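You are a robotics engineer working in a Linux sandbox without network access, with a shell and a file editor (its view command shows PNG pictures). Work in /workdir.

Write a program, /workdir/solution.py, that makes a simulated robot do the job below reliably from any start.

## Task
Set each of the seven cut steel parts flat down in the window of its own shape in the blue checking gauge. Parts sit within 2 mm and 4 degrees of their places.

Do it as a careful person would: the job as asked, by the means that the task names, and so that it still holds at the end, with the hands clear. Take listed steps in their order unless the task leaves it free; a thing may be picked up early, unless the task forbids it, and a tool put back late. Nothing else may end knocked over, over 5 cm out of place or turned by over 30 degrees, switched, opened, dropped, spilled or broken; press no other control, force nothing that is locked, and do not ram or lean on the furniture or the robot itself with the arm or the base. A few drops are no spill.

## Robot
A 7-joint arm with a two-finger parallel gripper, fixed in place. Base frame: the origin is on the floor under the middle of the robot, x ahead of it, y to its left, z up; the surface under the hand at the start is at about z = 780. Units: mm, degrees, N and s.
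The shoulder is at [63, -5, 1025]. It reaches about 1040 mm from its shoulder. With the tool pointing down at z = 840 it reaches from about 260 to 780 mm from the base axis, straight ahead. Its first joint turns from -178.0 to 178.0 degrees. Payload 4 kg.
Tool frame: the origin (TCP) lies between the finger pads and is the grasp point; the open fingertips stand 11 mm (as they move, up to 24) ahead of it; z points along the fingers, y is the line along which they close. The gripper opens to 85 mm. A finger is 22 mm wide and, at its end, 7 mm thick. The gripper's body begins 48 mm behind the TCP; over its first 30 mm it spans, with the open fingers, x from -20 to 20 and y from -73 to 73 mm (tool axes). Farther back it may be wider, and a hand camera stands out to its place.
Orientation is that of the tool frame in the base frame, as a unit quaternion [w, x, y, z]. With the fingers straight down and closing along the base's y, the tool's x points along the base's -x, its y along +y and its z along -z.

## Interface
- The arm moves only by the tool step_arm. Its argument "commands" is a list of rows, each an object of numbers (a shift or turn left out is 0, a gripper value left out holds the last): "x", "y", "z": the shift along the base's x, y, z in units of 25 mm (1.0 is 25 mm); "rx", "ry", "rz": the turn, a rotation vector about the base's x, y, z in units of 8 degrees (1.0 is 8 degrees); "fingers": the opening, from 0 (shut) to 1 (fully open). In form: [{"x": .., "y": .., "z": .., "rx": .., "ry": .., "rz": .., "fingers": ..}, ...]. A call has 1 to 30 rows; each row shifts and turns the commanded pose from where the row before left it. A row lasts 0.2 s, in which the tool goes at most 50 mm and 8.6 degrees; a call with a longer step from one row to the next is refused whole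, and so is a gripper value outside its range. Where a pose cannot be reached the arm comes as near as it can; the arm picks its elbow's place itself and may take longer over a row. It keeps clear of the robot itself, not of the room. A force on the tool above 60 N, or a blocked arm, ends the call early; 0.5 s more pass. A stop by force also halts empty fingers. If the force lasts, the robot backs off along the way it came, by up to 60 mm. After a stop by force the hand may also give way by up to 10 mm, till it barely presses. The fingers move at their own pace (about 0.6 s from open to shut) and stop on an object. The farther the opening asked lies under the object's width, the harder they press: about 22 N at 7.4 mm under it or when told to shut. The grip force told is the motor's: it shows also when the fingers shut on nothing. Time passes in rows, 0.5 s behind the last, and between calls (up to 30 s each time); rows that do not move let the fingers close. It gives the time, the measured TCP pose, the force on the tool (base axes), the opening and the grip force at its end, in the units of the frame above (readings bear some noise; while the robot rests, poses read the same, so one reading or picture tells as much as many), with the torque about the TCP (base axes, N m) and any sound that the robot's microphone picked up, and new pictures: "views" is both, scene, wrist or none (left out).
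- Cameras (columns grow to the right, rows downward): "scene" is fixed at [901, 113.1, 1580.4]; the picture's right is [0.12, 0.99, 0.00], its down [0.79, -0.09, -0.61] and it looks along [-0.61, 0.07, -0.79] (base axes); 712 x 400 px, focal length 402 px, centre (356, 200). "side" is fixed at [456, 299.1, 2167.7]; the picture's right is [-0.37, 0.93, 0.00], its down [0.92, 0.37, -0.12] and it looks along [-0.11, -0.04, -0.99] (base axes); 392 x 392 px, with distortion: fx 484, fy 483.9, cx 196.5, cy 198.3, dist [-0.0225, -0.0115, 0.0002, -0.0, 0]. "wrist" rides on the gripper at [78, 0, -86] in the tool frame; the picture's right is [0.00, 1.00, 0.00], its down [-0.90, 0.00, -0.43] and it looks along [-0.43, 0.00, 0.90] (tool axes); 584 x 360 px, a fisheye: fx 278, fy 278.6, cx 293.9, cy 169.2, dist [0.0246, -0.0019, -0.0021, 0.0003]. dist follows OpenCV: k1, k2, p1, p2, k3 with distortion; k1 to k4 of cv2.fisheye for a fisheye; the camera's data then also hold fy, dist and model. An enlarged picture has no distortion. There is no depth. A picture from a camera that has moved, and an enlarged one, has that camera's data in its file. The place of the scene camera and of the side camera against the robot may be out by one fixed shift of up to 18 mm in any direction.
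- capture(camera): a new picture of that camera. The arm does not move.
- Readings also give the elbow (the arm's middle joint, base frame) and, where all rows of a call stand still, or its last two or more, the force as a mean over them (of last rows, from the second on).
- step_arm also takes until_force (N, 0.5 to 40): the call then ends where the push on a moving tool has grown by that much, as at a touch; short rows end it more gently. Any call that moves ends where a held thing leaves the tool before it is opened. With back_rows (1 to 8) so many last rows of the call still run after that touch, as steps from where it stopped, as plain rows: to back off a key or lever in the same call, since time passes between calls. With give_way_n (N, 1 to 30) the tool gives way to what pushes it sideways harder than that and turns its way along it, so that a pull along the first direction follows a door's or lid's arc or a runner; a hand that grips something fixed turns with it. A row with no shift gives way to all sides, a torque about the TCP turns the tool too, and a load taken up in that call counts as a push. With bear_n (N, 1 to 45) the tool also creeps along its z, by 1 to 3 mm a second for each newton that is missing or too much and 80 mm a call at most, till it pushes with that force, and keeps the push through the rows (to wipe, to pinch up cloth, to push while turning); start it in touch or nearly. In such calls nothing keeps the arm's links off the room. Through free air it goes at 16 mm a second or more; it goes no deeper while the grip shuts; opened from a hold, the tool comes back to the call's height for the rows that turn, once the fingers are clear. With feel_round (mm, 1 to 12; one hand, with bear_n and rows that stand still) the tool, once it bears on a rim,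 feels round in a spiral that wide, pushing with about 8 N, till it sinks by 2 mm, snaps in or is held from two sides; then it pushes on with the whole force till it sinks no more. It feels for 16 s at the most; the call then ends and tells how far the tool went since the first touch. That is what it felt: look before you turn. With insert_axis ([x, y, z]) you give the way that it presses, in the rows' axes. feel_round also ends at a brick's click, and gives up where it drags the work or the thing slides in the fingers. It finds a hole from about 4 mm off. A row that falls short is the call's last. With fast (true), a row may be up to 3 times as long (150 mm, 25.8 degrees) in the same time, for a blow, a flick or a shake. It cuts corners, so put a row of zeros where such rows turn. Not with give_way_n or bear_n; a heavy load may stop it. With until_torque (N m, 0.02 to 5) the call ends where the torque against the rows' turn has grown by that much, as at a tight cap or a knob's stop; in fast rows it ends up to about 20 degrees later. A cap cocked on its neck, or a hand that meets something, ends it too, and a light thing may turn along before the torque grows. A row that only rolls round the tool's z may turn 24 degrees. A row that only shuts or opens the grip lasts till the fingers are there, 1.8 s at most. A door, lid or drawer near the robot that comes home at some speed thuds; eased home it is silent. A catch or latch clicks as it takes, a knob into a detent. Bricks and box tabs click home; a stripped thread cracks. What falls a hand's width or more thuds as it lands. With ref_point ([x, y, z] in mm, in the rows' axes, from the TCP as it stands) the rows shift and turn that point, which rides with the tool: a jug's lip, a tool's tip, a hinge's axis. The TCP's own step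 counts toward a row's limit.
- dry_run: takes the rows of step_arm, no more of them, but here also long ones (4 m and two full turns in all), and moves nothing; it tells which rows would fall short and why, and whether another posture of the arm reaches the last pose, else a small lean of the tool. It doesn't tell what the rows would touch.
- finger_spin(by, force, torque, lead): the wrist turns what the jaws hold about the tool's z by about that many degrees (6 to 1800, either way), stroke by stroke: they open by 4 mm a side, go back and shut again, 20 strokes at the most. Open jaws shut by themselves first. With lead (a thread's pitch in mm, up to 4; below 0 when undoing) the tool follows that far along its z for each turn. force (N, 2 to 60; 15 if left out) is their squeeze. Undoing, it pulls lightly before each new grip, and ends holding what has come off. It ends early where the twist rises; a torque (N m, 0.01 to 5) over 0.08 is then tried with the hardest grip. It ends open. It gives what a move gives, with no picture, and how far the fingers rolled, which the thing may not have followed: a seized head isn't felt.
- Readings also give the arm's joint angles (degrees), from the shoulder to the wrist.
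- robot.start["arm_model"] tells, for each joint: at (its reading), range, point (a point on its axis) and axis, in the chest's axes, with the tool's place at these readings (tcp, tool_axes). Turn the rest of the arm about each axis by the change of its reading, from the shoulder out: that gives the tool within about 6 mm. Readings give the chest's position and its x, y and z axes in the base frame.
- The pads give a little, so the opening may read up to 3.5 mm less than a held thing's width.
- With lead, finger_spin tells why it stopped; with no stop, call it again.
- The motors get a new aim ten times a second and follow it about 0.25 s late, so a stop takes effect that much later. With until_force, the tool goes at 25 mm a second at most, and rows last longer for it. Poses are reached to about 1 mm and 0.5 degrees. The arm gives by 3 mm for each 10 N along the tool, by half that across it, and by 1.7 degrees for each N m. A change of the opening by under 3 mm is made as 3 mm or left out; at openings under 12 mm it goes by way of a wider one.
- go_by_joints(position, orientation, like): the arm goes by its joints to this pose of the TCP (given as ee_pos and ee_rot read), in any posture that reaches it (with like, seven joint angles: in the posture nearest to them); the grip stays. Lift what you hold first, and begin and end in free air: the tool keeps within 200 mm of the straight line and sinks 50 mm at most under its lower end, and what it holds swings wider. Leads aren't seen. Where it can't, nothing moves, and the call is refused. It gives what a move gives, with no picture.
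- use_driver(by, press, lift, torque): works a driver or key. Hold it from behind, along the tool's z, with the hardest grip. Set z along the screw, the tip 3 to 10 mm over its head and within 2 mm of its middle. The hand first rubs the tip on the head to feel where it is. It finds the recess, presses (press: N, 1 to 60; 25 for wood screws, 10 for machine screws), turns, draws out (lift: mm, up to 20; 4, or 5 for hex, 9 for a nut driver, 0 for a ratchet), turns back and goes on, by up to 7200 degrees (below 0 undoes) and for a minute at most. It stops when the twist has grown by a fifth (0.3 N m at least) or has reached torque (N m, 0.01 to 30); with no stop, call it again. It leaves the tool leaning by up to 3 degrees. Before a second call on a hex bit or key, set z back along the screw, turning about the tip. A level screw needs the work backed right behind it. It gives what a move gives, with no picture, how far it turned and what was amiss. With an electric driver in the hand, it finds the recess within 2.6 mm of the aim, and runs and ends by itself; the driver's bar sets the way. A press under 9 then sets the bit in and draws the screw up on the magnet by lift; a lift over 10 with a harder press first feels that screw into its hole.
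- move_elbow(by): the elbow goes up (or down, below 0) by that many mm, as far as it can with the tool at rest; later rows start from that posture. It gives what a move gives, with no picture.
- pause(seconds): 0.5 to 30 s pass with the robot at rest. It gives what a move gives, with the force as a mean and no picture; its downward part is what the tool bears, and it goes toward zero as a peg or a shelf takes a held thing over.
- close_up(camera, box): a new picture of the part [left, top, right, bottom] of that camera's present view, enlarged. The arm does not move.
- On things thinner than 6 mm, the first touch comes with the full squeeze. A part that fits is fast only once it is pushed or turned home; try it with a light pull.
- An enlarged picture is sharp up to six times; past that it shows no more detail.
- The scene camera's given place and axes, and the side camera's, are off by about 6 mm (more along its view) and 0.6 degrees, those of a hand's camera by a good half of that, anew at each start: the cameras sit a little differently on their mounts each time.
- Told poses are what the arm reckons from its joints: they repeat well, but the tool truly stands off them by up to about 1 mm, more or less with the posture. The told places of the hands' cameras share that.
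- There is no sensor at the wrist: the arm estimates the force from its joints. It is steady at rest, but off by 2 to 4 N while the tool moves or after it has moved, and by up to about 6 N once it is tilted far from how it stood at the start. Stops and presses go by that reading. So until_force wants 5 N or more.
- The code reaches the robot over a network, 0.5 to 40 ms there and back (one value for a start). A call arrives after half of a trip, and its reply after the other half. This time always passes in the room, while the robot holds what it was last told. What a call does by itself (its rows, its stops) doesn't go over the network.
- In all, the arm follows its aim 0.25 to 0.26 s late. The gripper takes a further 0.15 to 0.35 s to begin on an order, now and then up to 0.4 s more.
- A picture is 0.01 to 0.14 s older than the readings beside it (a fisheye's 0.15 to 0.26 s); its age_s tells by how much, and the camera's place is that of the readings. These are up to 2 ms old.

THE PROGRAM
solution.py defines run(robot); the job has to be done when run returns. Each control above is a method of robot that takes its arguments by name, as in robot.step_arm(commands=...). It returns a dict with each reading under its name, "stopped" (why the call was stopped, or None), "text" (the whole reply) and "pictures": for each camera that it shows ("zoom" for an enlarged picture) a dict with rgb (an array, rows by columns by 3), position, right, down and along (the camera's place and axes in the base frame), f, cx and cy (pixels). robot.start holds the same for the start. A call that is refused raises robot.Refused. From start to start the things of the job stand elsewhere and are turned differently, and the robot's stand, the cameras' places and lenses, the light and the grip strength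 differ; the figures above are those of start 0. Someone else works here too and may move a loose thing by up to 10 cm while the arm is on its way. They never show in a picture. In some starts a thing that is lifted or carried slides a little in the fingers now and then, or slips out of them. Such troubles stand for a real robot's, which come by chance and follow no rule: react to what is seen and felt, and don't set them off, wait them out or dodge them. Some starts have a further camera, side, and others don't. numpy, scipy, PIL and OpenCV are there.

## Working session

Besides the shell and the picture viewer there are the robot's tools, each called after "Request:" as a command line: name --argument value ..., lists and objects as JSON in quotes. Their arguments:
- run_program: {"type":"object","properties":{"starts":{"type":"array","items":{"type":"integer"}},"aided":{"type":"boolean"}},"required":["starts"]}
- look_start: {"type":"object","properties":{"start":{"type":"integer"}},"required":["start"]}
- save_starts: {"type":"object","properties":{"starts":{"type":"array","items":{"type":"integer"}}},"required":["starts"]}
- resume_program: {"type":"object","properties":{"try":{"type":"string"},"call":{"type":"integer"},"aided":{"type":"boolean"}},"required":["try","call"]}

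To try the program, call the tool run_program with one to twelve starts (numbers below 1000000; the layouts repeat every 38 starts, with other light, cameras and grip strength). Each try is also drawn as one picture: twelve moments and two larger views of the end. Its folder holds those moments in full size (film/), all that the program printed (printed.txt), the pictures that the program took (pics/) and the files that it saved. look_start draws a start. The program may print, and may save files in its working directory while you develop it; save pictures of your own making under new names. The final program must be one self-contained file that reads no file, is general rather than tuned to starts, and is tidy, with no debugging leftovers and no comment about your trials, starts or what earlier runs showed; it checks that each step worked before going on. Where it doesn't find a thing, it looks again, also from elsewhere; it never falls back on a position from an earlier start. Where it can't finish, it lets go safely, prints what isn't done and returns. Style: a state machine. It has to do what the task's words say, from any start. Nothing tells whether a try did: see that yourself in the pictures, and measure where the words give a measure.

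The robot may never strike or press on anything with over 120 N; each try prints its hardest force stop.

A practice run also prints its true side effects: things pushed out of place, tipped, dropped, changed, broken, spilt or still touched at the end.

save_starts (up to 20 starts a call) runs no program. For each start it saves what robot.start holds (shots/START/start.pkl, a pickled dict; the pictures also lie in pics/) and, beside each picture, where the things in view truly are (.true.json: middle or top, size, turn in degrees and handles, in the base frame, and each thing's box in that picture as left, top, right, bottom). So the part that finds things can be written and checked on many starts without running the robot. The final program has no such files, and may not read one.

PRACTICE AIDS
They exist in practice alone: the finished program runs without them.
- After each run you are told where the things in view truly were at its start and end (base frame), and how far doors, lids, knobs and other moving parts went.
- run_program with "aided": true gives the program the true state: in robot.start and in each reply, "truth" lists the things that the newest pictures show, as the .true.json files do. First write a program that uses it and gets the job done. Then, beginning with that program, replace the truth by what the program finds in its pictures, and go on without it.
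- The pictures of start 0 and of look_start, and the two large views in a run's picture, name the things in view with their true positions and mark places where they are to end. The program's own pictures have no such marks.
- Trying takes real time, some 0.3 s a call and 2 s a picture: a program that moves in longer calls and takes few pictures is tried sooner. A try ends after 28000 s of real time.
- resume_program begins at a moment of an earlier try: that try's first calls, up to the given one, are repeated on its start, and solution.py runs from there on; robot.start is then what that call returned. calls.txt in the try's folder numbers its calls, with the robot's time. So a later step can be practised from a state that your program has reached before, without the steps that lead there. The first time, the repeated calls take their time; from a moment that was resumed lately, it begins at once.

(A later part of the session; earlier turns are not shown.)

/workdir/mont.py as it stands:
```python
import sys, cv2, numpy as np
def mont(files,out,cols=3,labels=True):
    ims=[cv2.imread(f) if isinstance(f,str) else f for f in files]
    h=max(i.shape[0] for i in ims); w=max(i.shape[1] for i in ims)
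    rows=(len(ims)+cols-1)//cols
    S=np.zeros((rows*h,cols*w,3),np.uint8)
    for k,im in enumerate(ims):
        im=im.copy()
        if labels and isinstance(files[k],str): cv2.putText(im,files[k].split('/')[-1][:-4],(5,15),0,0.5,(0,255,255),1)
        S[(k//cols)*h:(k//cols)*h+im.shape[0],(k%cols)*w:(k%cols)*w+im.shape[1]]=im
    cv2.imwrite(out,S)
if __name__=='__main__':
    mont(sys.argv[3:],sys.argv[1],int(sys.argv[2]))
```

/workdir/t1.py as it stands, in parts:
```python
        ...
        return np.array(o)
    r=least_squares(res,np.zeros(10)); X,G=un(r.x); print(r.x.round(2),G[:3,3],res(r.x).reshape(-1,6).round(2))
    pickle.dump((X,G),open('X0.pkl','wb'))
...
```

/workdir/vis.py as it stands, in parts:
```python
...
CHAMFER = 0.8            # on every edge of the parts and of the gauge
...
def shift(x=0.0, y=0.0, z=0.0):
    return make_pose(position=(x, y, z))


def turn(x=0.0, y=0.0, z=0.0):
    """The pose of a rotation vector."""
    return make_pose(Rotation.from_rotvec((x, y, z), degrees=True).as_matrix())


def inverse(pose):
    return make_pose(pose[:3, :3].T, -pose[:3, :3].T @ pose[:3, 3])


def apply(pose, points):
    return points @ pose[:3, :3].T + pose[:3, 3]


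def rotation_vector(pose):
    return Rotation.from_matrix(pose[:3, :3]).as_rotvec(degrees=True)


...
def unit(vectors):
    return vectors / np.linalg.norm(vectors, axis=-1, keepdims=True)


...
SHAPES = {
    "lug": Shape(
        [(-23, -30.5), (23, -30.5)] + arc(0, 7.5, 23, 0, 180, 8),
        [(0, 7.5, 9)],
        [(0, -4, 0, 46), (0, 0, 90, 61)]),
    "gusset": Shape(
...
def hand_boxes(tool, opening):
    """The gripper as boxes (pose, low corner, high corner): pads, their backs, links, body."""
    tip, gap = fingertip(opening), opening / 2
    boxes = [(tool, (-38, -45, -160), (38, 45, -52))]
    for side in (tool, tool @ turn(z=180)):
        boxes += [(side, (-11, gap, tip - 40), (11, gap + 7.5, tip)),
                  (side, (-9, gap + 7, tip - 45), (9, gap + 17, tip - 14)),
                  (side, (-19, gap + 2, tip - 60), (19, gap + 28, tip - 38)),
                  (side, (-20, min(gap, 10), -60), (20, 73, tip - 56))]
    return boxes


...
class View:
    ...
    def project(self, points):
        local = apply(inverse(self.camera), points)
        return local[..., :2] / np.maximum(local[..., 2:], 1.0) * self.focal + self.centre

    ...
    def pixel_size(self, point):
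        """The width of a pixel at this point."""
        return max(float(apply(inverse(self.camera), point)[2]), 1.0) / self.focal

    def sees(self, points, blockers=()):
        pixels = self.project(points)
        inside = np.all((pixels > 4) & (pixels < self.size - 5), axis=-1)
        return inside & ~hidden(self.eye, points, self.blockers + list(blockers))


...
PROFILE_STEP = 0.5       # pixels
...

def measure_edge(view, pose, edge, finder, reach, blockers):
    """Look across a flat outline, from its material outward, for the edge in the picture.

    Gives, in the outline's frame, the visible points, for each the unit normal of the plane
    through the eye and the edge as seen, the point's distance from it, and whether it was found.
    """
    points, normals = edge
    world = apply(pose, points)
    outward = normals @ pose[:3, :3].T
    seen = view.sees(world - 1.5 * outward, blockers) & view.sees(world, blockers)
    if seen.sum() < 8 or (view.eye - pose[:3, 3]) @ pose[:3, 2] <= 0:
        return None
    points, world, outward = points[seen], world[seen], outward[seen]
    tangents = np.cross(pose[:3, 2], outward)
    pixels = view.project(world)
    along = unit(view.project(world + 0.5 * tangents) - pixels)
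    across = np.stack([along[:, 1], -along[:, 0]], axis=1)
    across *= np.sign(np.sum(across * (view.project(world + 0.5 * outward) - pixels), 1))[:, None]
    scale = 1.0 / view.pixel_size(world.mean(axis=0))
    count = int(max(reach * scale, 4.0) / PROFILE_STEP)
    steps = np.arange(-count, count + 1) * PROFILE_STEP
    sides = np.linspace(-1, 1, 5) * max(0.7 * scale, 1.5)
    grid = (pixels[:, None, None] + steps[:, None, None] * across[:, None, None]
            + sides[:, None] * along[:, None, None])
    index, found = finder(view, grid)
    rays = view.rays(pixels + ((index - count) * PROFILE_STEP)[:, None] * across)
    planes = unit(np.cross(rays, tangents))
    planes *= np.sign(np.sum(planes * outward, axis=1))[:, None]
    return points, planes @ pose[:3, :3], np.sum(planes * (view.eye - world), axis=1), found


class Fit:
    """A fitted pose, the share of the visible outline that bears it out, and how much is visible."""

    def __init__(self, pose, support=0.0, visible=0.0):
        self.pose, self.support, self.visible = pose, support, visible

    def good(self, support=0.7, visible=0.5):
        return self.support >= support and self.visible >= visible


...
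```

View /workdir/v/a.png

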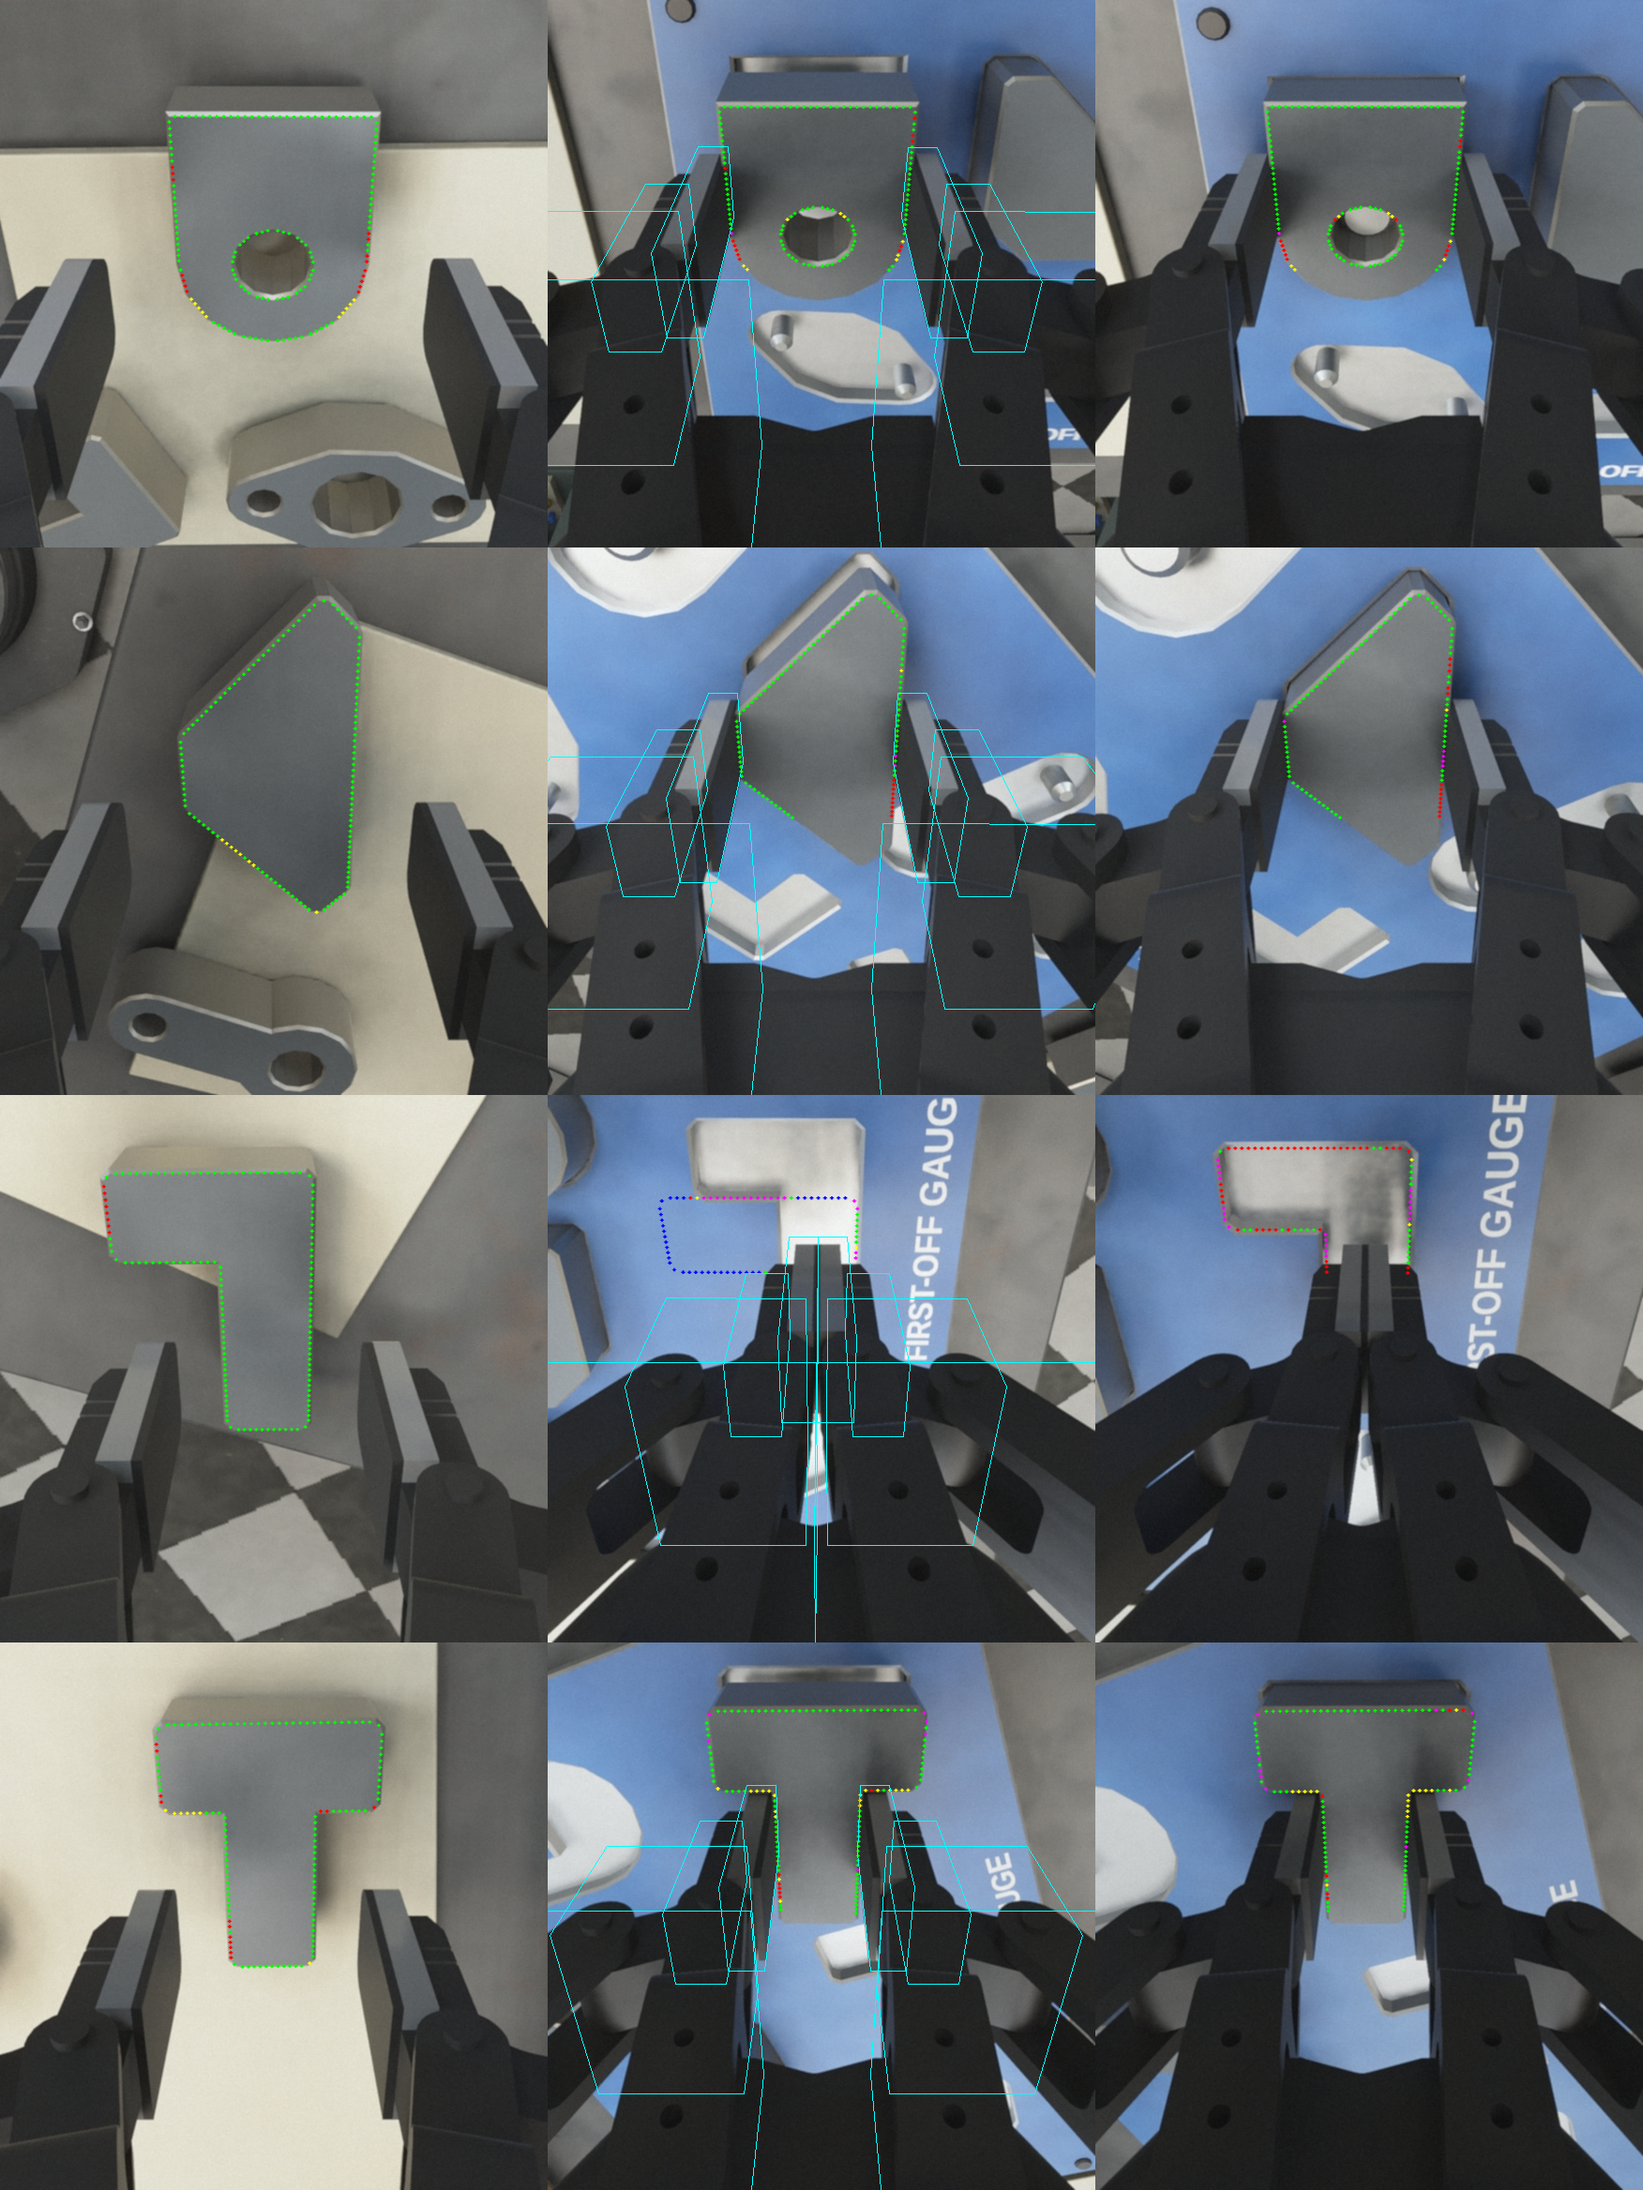

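```bash
cd /workdir && python3 - <<'EOF'
import re
a=open('src/a_geometry.py').read()
a=a.replace("boxes = [(tool, (-38, -45, -160), (38, 45, -52))]","boxes = [(tool, (-22, -45, -160), (22, 45, -54))]")
open('src/a_geometry.py','w').write(a)
b=open('src/b_vision.py').read()
old=b[b.index("def measure_edge"):]
new='''def measure_edge(view, pose, edge, finder, reach, blockers):
    """Look across a flat outline, from its material outward, for the edge in the picture.

    Gives, in the outline's frame, the visible points and for each: the unit normal of the plane
    through the eye and the edge as seen, the point's distance from that plane, whether the edge
    was found, how wide the chamfer beyond it looks, and the size of a pixel.
    """
    points, normals = edge
    world = apply(pose, points)
    outward = normals @ pose[:3, :3].T
    seen = view.sees(world - 1.5 * outward, blockers) & view.sees(world, blockers)
    if seen.sum() < 8 or (view.eye - pose[:3, 3]) @ pose[:3, 2] <= 0:
        return None
    points, world, outward = points[seen], world[seen], outward[seen]
    tangents = np.cross(pose[:3, 2], outward)
    pixels = view.project(world)
    along = unit(view.project(world + 0.5 * tangents) - pixels)
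    across = np.stack([along[:, 1], -along[:, 0]], axis=1)
    across *= np.sign(np.sum(across * (view.project(world + 0.5 * outward) - pixels), 1))[:, None]
    pixel = view.pixel_size(world.mean(axis=0))
    count = int(max(reach / pixel, 4.0) / PROFILE_STEP)
    steps = np.arange(-count, count + 1) * PROFILE_STEP
    sides = np.linspace(-1, 1, 5) * max(0.7 / pixel, 1.5)
    grid = (pixels[:, None, None] + steps[:, None, None] * across[:, None, None]
            + sides[:, None] * along[:, None, None])
    index, found = finder(view, grid)
    rays = view.rays(pixels + ((index - count) * PROFILE_STEP)[:, None] * across)
    planes = unit(np.cross(rays, tangents))
    planes *= np.sign(np.sum(planes * outward, axis=1))[:, None]
    gaps = np.sum(planes * (view.eye - world), axis=1)
    chamfers = CHAMFER * np.maximum(np.sum(planes * (outward - pose[:3, 2]), axis=1), 0.0)
    return points, planes @ pose[:3, :3], gaps, found, chamfers, np.full(len(gaps), pixel)


class Fit:
    """A fitted pose, the share of the visible outline that bears it out, and how much is visible."""

    def __init__(self, pose, support=0.0, visible=0.0):
        self.pose, self.support, self.visible = pose, support, visible

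    def good(self, support=0.7, visible=0.5):
        return self.support >= support and self.visible >= visible


def fit_outline(pose, views, edge, finder, spread, reaches, prior=None, blockers=(), blend=0.0):
    """Move a pose until its outline lies on the edges in all views.

    spread tells how far it may be from the prior pose: about and along that pose's x, y, z.
    blend is the chance that a chamfer looks like the face, so that its far edge is what is seen.
    """
    prior = pose if prior is None else prior
    stiffness = np.diag(1.0 / np.concatenate([np.radians(spread[:3]), spread[3:]]) ** 2)
    slack = 0.12 if len(views) == 1 else 0.25
    for reach in reaches:
        measured = [measure_edge(view, pose, edge, finder, reach, blockers) for view in views]
        measured = [m for m in measured if m is not None]
        if not measured:
            return Fit(pose)
        points, planes, gaps, found, chamfers, pixel = map(np.concatenate, zip(*measured))
        accuracy = np.hypot(slack, 0.3 * pixel)
        jacobian = np.hstack([np.cross(points, planes), planes])
        away = inverse(prior) @ pose
        offset = np.concatenate([np.radians(rotation_vector(away)), away[:3, 3]])
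        step = np.zeros(6)
        for width in np.geomspace(max(reach - 1.5, 0.1), max(0.15 * (reach - 1.5), 0.05), 6):
            errors = gaps - jacobian @ step
            near = (1 - blend) / (1 + (errors / (accuracy + width)) ** 2) ** 2
            far = blend / (1 + ((errors - chamfers) / (accuracy + width)) ** 2) ** 2
            weighted = jacobian.T * (0.3 * found * (near + far) / accuracy ** 2)
            wanted = gaps - chamfers * far / (near + far)
            step = np.linalg.solve(weighted @ jacobian + stiffness,
                                   weighted @ wanted - stiffness @ offset)
        pose = pose @ shift(*step[3:]) @ turn(*np.degrees(step[:3]))
    errors = gaps - jacobian @ step
    on_edge = found & (np.abs(errors) < 2.2 * accuracy)
    on_chamfer = found & (errors > 0) & (errors < chamfers + 2.2 * accuracy)
    borne = np.where(on_edge, 1.0, 0.8 * on_chamfer)
    shares = np.split(borne, np.cumsum([len(m[0]) for m in measured])[:-1])
    support = min(share.mean() for share in shares)
    return Fit(pose, float(support), max(len(share) for share in shares) / len(edge[0]))


def fit_part(name, pose, views, spread, reaches=(3.5, 3.0, 2.5, 2.0, 2.0), prior=None):
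    edge = SHAPES[name].face_edge
    return fit_outline(pose, views, edge, steel_edge, spread, reaches, prior, blend=0.3)


'''
open('src/b_vision.py','w').write(b.replace(old,new))
EOF
cat src/a_geometry.py src/b_vision.py > vis.py
sed -i 's/r=least_squares(res,np.zeros(10))/r=least_squares(res,np.zeros(10),method="lm",diff_step=None)/' t1.py
python3 t1.py; python3 t2.py
```

```text
0.9652777777777778 0.8727272727272727
0.971830985915493 0.8606060606060606
0.9566666666666667 0.9090909090909091
1.0 1.0
0.9939393939393939 1.0
1.0 1.0
1.0 1.0
[ 1.5   4.49 -3.72 -0.32  0.01 -0.02  0.1  -0.51  0.05  0.09] [406.09556741 293.49419903 799.05160718] [[-0.36  0.26 -0.08 -0.07  0.15 -0.15]
 [-0.69  0.35 -0.22 -0.06 -0.01 -0.17]
 [-0.36  0.37  0.17  0.11  0.12 -0.17]
 [-0.41  0.01 -0.06 -0.32  0.2  -0.11]
 [-0.41  0.45 -0.16 -0.06  0.23 -0.16]
 [-0.4   0.36  0.08 -0.19  0.44 -0.31]
 [-0.35  0.24 -0.1   0.05  0.02 -0.14]]
lug 3 0.98 1.0 [-0.19 -0.66 -0.14] [ 0.81 -0.56 -0.35]
lug 1 0.98 1.0 [-0.14 -0.74  0.6 ] [-0.19  0.12 -0.34]
lug 1 0.99 1.0 [-0.27  0.01  0.36] [-0.11  0.12 -0.33]
lug 1 1.0 1.0 [-0.35 -0.86  0.63] [-0.14 -0.83 -0.49]
gusset 3 0.97 1.0 [-0.83 -0.31 -0.14] [-0.41 -1.1   0.45]
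gusset 1 1.0 1.0 [-0.86 -0.17  0.74] [-0.11  0.18  0.5 ]
gusset 1 0.97 1.0 [-0.15 -0.35  0.47] [ 0.06 -0.27  0.54]
gusset 1 1.0 1.0 [-0.97 -0.33  0.72] [ 0.3  -0.82  0.36]
angle 3 0.99 1.0 [ 0.1   0.18 -0.4 ] [-0.46 -1.15  0.29]
angle 1 1.0 1.0 [0.17 0.31 0.33] [-0.18  0.15  0.27]
angle 1 0.99 1.0 [-0.33  0.37  0.63] [-0.8  -0.35  0.24]
angle 1 1.0 1.0 [ 0.37 -0.02  0.39] [-0.11 -0.18  0.17]
tee 3 0.99 1.0 [ 0.65 -0.26 -0.15] [-0.86  0.33  0.4 ]
tee 1 1.0 1.0 [ 0.75 -0.36  0.63] [0.23 0.07 0.4 ]
tee 1 0.97 1.0 [0.95 0.21 1.41] [0.17 0.35 0.41]
tee 1 0.98 1.0 [ 0.38 -0.65  0.36] [-0.14  0.58  0.33]
flange 3 0.96 1.0 [ 0.55 -0.04 -1.01] [ 1.14 -0.74  0.5 ]
flange 1 1.0 1.0 [0.48 0.05 0.66] [0.11 0.22 0.55]
flange 1 0.98 1.0 [-0.14  0.21  0.06] [-0.02 -1.35  0.49]
flange 1 0.99 1.0 [ 1.22 -0.48  0.53] [ 0.25 -0.3   0.48]
link 3 0.98 1.0 [ 0.16 -0.46  0.08] [-0.13  0.12 -0.24]
link 1 0.99 1.0 [ 0.1  -0.31  0.6 ] [-0.26 -0.63 -0.23]
link 1 0.98 1.0 [ 0.   -0.74  0.72] [-0.38  0.23 -0.29]
link 1 0.99 1.0 [ 0.42 -0.31  0.67] [-1.06 -0.14  0.13]
fork 3 1.0 1.0 [ 0.22  0.19 -0.08] [-0.3  -0.18 -0.26]
fork 1 1.0 1.0 [0.1  0.29 0.53] [-0.17  0.08 -0.21]
fork 1 0.99 1.0 [0.52 0.1  0.32] [ 0.03 -0.07 -0.18]
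fork 1 1.0 1.0 [0.08 0.34 0.44] [-0.26 -0.34 -0.33]
lug pre 0.98 1.0 [ 0.09 -0.68  0.54] [ 0.04  0.13 -0.34]
    held 0.87 1.0 [ 0.37 -0.82 -0.27] [-0.38 -0.01  0.19] world [558.8 123.1 855.2] -143.2 0.4
    hover 0.94 1.0 [ 0.39 -0.78 -0.26] [0.07 0.1  0.28] world [364.3 400.8 845.7] 135.0 0.2
    low 0.98 1.0 [ 0.35 -0.8  -0.21] [-0.06  0.05  0.24] world [364.1 400.3 827.7] 134.6 0.3
    seated 0.97 1.0 [ 0.4  -0.78 -0.24] [ 0.11 -0.11  0.28] world [364.1 400.5 813.3] 134.6 0.2
gusset pre 1.0 1.0 [-0.7  -0.26  0.43] [-0.09 -0.18  0.37]
    held 0.96 0.94 [-0.1  -0.37  0.3 ] [ 0.23 -0.09 -0.29] world [111.6 461.5 854.9] 20.3 0.3
    hover 0.91 0.94 [-0.19 -0.41  0.36] [ 0.04 -0.27 -0.25] world [419.2 345.3 844.3] -44.4 0.4
    low 0.95 0.94 [-0.16 -0.4   0.3 ] [-0.02 -0.25 -0.28] world [419.  345.6 827. ] -44.4 0.3
    seated 0.93 0.94 [-0.07 -0.39  0.1 ] [-0.14 -0.09 -0.26] world [419.  346.  813.5] -44.3 0.1
angle pre 0.99 1.0 [-0.03 -0.08  0.41] [0.07 0.   0.24]
    held 0.98 1.0 [ 0.31  0.81 -0.71] [-0.21 -0.08  0.22] world [563.3   5.1 855.1] 153.8 0.3
    hover 0.1 0.54 [-1.69  0.94 -0.95] [ 1.63  3.13 -3.83] world [514.7  71.2 853.3] 130.8 3.6
    low 0.31 0.5 [-5.23 -0.32 -1.79] [0.61 3.3  0.28] world [372.8 266.9 828.9] 45.1 3.3
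    seated 0.52 0.6 [2.72 0.49 0.63] [-3.3  -6.3  -0.87] world [378.  260.5 807.3] 46.0 7.2
tee pre 0.97 1.0 [ 0.73 -0.01  0.29] [-0.11  0.33  0.35]
    held 0.91 1.0 [ 1.37  0.34 -2.07] [0.26 1.38 0.22] world [280.7 496.6 857.2] -50.2 1.4
    hover 0.94 1.0 [ 0.81  0.39 -1.05] [ 0.14  0.54 -0.02] world [443.1 193.9 846.5] -154.8 0.6
    low 0.94 1.0 [ 0.46  0.42 -0.4 ] [ 0.14 -0.01 -0.05] world [442.1 194.4 827.4] -154.8 0.2
    seated 0.9 1.0 [ 0.52  0.42 -0.52] [0.05 0.12 0.04] world [443.  194.7 813.4] -154.8 0.2
flange pre 0.97 1.0 [ 0.69 -0.21  0.38] [-0.03 -0.25  0.49]
    held 0.94 1.0 [-0.2   0.4  -0.11] [ 0.47  0.06 -0.65] world [631.9  66.1 855.2] 124.3 0.5
    hover 0.16 0.78 [-0.89 -1.39 -0.01] [-4.07  2.65 -4.11] world [554.9 129.3 853.2] 102.2 5.0
    low 0.2 0.45 [ 1.64  0.29 -0.4 ] [-0.13 -1.63 -4.49] world [307.6 329.6 827.6] 19.1 1.7
    seated 0.35 0.46 [1.73 0.31 2.2 ] [-7.55 -0.59 -2.64] world [307.3 329.8 805.2] 17.4 7.6
link pre 0.99 1.0 [-0.22 -0.09  0.48] [ 0.05 -0.24 -0.24]
    held 0.96 0.83 [ 0.55 -0.88 -0.77] [-0.49 -0.09  0.82] world [184.4 401.3 855.4] 131.7 0.5
    hover 0.94 0.83 [ 0.32 -0.75  1.16] [0.37 1.96 0.54] world [465.8 298.8 843.4] -60.0 2.1
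    low 0.95 0.83 [ 0.4  -0.76  1.04] [0.33 2.06 0.6 ] world [465.8 298.2 826.1] -60.0 2.1
    seated 0.96 0.83 [ 0.44 -0.75  0.7 ] [0.18 0.31 0.55] world [465.1 298.5 813.4] -60.4 0.1
fork pre 0.98 1.0 [0.15 0.29 0.23] [-0.1   0.03 -0.22]
    held 0.95 1.0 [ 0.55 -0.96  0.8 ] [0.11 0.06 0.2 ] world [188.8 558.8 855.2] -0.3 0.1
    hover 0.98 1.0 [ 0.56 -0.97  0.74] [ 0.19 -0.16  0.19] world [512.3 251.  844.5] -45.0 0.3
    low 0.96 1.0 [ 0.52 -0.95  0.84] [ 0.21 -0.08  0.15] world [512.7 251.7 825.7] -45.0 0.3
    seated 0.96 1.0 [ 0.57 -0.97  0.78] [ 0.1  -0.06  0.25] world [512.6 252.1 813.3] -45.1 0.2
```

```bash
cd /workdir && grep -h -i -m3 "out of reach" runs/*/printed.txt | cut -c1-700; cat > t3.py <<'EOF'
from vis import *
import pickle,json,glob
st=pickle.load(open('shots/0/start.pkl','rb'))
print(st.keys()); print(st['arm_model']); print({k:v for k,v in st['pictures']['wrist'].items() if k!='rgb'})
for s in range(38):
    st=pickle.load(open(f'shots/{s}/start.pkl','rb'))
    T={}
    for f in glob.glob(f'shots/{s}/pics/*.true.json'):
        for t in json.load(open(f))['things']: T[t['name']]=t
    parts=[t for n,t in T.items() if n.startswith('cut ')]
    o=[]
    for n,t in T.items():
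        if n.startswith('cut ') or 'board' in n or 'gauge' in n or 'size' not in t: continue
        P=shift(*t['centre'])@turn(z=t['yaw'])
        d=min(np.linalg.norm(np.maximum(np.abs(apply(inverse(P),np.array(p['centre']))[:2])-np.array(t['size'][:2])/2,0)) for p in parts)
        if d<110: o.append((n,round(d),t['foot_top_z'][1]))
    print(s,st['chest position'],st['ee_pos'],T['checking gauge']['centre'],len(parts),o)
EOF
python3 t3.py
```

```text
out of reach, approached as far as the arm can: row 13 (row 13: joint 6, 7 at its end (1 is at the shoulder); short by 14.0 mm and 0.0 degrees)
dict_keys(['stopped', 'text', 'clock', 'ee_pos', 'ee_rot', 'wrist_force', 'ft_torque', 'width', 'grasp_force', 'joint angles', 'elbow', 'chest position', 'chest axes', 'pictures', 'arm_model'])
{'at': [31.92, 10.44, -11.07, 81.11, 1.98, 88.67, 137.15], 'range': [[-175.0, 175.0], [-126.0, 126.0], [-175.0, 175.0], [2.0, 145.0], [-175.0, 175.0], [-117.0, 117.0], [-175.0, 175.0]], 'point': [[60.0, 0.0, -128.4], [62.8, -4.6, 0.0], [98.6, 10.2, 206.9], [126.6, 35.0, 414.0], [275.0, 181.4, 409.3], [352.5, 253.6, 406.8], [352.3, 253.7, 239.3]], 'axis': [[0.0, 0.0, 1.0], [-0.5287, 0.8488, 0.0], [-0.1538, -0.0958, -0.9835], [-0.6791, 0.7332, 0.0348], [-0.7329, -0.68, 0.0237], [-0.6802, 0.7331, 0.0002], [0.0004, 0.0002, 1.0]], 'slides': [False, False, False, False, False, False, False], 'tcp': [352.3, 253.6, 97.3], 'tool_axes': [[-1.0, -0.0001, 0.0004], [-0.0001, 1.0, -0.0002], [-0.0004, -0.0002, -1.0]]}
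{'position': array([ 275.1,  253. , 1208.4]), 'right': array([-2.e-04,  1.e+00,  4.e-04]), 'down': array([ 0.9032, -0.    ,  0.4292]), 'along': array([ 4.292e-01,  5.000e-04, -9.032e-01]), 'f': 278.0, 'cx': 293.9, 'cy': 169.2, 'fy': 278.6, 'dist': array([ 0.0246, -0.0019, -0.0021,  0.0003]), 'model': 'fisheye', 'age_s': 0.208}
0 [-0.1, 0.0, 1024.9] [352.3, 253.9, 1122.1] [406.0, 294.0, 792.0] 7 []
1 [0.1, 0.0, 1025.0] [317.8, 326.3, 1095.0] [512.0, 400.0, 792.0] 7 []
2 [-0.1, 0.1, 1024.8] [213.1, 407.3, 1075.2] [477.0, 364.0, 792.0] 7 [('wire brush', 98, 812.0)]
3 [-0.0, 0.1, 1024.9] [458.5, -22.6, 1038.5] [371.0, 329.0, 792.0] 7 [('tape measure', 85, 847.0), ('marker pen', 81, 798.0)]
4 [-0.1, 0.1, 1024.9] [259.1, 379.7, 1048.7] [442.0, 258.0, 792.0] 7 []
5 [-0.1, -0.1, 1024.9] [198.8, 414.7, 1026.9] [442.0, 258.0, 792.0] 7 [('wire brush', 109, 812.0)]
6 [-0.2, 0.0, 1024.9] [225.3, 301.1, 1119.6] [406.0, 364.0, 792.0] 7 []Traceback (most recent call last):
  File "/workdir/t3.py", line 17, in <module>
    print(s,st['chest position'],st['ee_pos'],T['checking gauge']['centre'],len(parts),o)
                                              ~^^^^^^^^^^^^^^^^^^
KeyError: 'checking gauge'
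```

```bash
cd /workdir && sed -i "s/T\['checking gauge'\]\['centre'\]/T.get('checking gauge',{}).get('centre')/" t3.py && python3 t3.py | tail -32; grep -h -i -B2 -A6 "out of reach" runs/*/printed.txt | cut -c1-400 | head -30
```

```text
6 [-0.2, 0.0, 1024.9] [225.3, 301.1, 1119.6] [406.0, 364.0, 792.0] 7 []
7 [0.1, 0.1, 1025.0] [463.7, -40.9, 1024.4] None 7 [('tape measure', 95, 847.0)]
8 [-0.1, -0.0, 1024.9] [104.0, 361.8, 1116.6] None 7 []
9 [0.1, 0.0, 1024.6] [513.7, 13.0, 1062.5] [477.0, 223.0, 792.0] 7 [('tape measure', 103, 847.0)]
10 [0.1, -0.1, 1024.7] [380.4, 232.1, 1131.0] [513.0, 329.0, 792.0] 7 []
11 [0.1, 0.0, 1024.6] [434.2, 326.5, 1063.6] [477.0, 364.0, 792.0] 7 [('wire brush', 89, 812.0)]
12 [0.0, -0.0, 1024.9] [457.8, 43.9, 1100.1] [406.0, 364.0, 792.0] 7 [('tape measure', 72, 847.0)]
13 [-0.1, -0.1, 1024.8] [244.2, 286.0, 1122.6] [477.0, 435.0, 792.0] 7 []
14 [0.1, 0.1, 1024.8] [426.4, -171.3, 1073.4] None 7 []
15 [-0.1, -0.0, 1024.7] [399.3, 228.0, 1129.6] [513.0, 329.0, 792.0] 7 []
16 [0.1, 0.2, 1024.9] [265.4, 376.3, 1093.1] [442.0, 400.0, 792.0] 7 []
17 [-0.2, 0.2, 1024.7] [455.9, -61.0, 1048.0] None 7 []
18 [0.1, -0.0, 1024.7] [458.6, 40.6, 1036.1] [513.0, 329.0, 792.0] 7 [('tape measure', 81, 847.0)]
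19 [0.1, -0.0, 1024.8] [249.7, 381.3, 1072.4] [371.0, 400.0, 792.0] 7 []
20 [0.1, -0.0, 1024.6] [441.5, -127.2, 1048.1] None 7 []
21 [-0.0, -0.2, 1024.8] [259.1, 272.9, 1108.5] [477.0, 364.0, 792.0] 7 []
22 [-0.0, 0.2, 1024.8] [215.0, 382.7, 1122.1] None 7 []
23 [-0.1, -0.1, 1024.9] [128.4, 353.8, 1131.1] None 7 []
24 [-0.0, -0.1, 1024.8] [256.2, 381.5, 1083.2] [407.0, 435.0, 792.0] 7 []
25 [-0.0, 0.1, 1024.8] [456.3, -62.7, 1048.3] None 7 [('tape measure', 81, 847.0)]
26 [0.2, 0.0, 1024.8] [187.6, 326.1, 1120.4] [477.0, 294.0, 792.0] 7 []
27 [0.0, -0.1, 1024.7] [440.4, 318.6, 1055.3] [477.0, 435.0, 792.0] 7 []
28 [-0.1, 0.1, 1024.8] [441.0, 133.4, 1063.9] [513.0, 258.0, 792.0] 7 [('sanding block', 91, 810.0)]
29 [0.2, 0.1, 1024.9] [410.5, 206.5, 1118.6] [477.0, 223.0, 792.0] 7 []
30 [-0.1, -0.0, 1024.9] [453.6, 73.7, 1048.4] [512.0, 400.0, 792.0] 7 []
31 [0.2, 0.1, 1024.9] [282.6, 369.7, 1045.4] [442.0, 400.0, 792.0] 7 [('wire brush', 108, 812.0)]
32 [0.1, 0.1, 1025.0] [454.5, -65.4, 1090.5] None 7 []
33 [0.1, -0.2, 1024.9] [484.7, 245.4, 1060.5] [442.0, 400.0, 792.0] 7 [('marker pen', 59, 798.0), ('tape measure', 101, 847.0)]
34 [0.1, -0.0, 1024.6] [75.2, 433.8, 1058.9] None 7 []
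35 [0.0, -0.0, 1024.5] [449.7, 95.2, 1090.9] [406.0, 364.0, 792.0] 7 [('tape measure', 105, 847.0)]
36 [-0.0, 0.1, 1024.7] [327.0, 284.5, 1044.8] [442.0, 258.0, 792.0] 7 [('wire brush', 91, 812.0), ('sanding block', 103, 810.0)]
37 [0.0, 0.0, 1024.9] [264.9, 351.5, 1098.9] [406.0, 364.0, 792.0] 7 []
joint angles: [2.7, 64.7, -70.4, 50.0, 56.8, 117.3, 175.4]
elbow: [437.8, 8.0, 1209.9]
out of reach, approached as far as the arm can: row 13 (row 13: joint 6, 7 at its end (1 is at the shoulder); short by 14.0 mm and 0.0 degrees)
joints allow a turn about the tool's z of: [360.0, 0.0]
chest position: [-0.1, 0.0, 1024.9]
chest axes: [[1.0, -0.0001, 0.0], [0.0001, 1.0, 0.0], [0.0, 0.0, 1.0]]
{'position': array([ 525.4,  129.6, 1059. ]), 'right': array([-0.7047,  0.7095, -0.0032]), 'down': array([0.7094, 0.7047, 0.0095]), 'along': array([ 0.0089,  0.0044, -0.9999]), 'f': 136.1, 'cx': 291.8, 'cy': 291.8, 'age_s': 0.206, 'rgb': (584, 584, 3)}
{'position': array([ 901. ,  113.1, 1580.4]), 'right': array([0.1171, 0.9931, 0.    ]), 'down': array([ 0.7851, -0.0926, -0.6124]), 'along': array([-0.6082,  0.0717, -0.7905]), 'f': 1149.0, 'cx': 216.0, 'cy': 57.1, 'age_s': 0.024, 'rgb': (400, 712, 3)}
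```

```bash
cd /workdir && df -h . | tail -1 && python3 mont.py v/a.png 3 shots/{7,8,14,22,34,1}/pics/000_scene.png
```

```text
/dev/vda        252G  1.8G   80G   3% /
```

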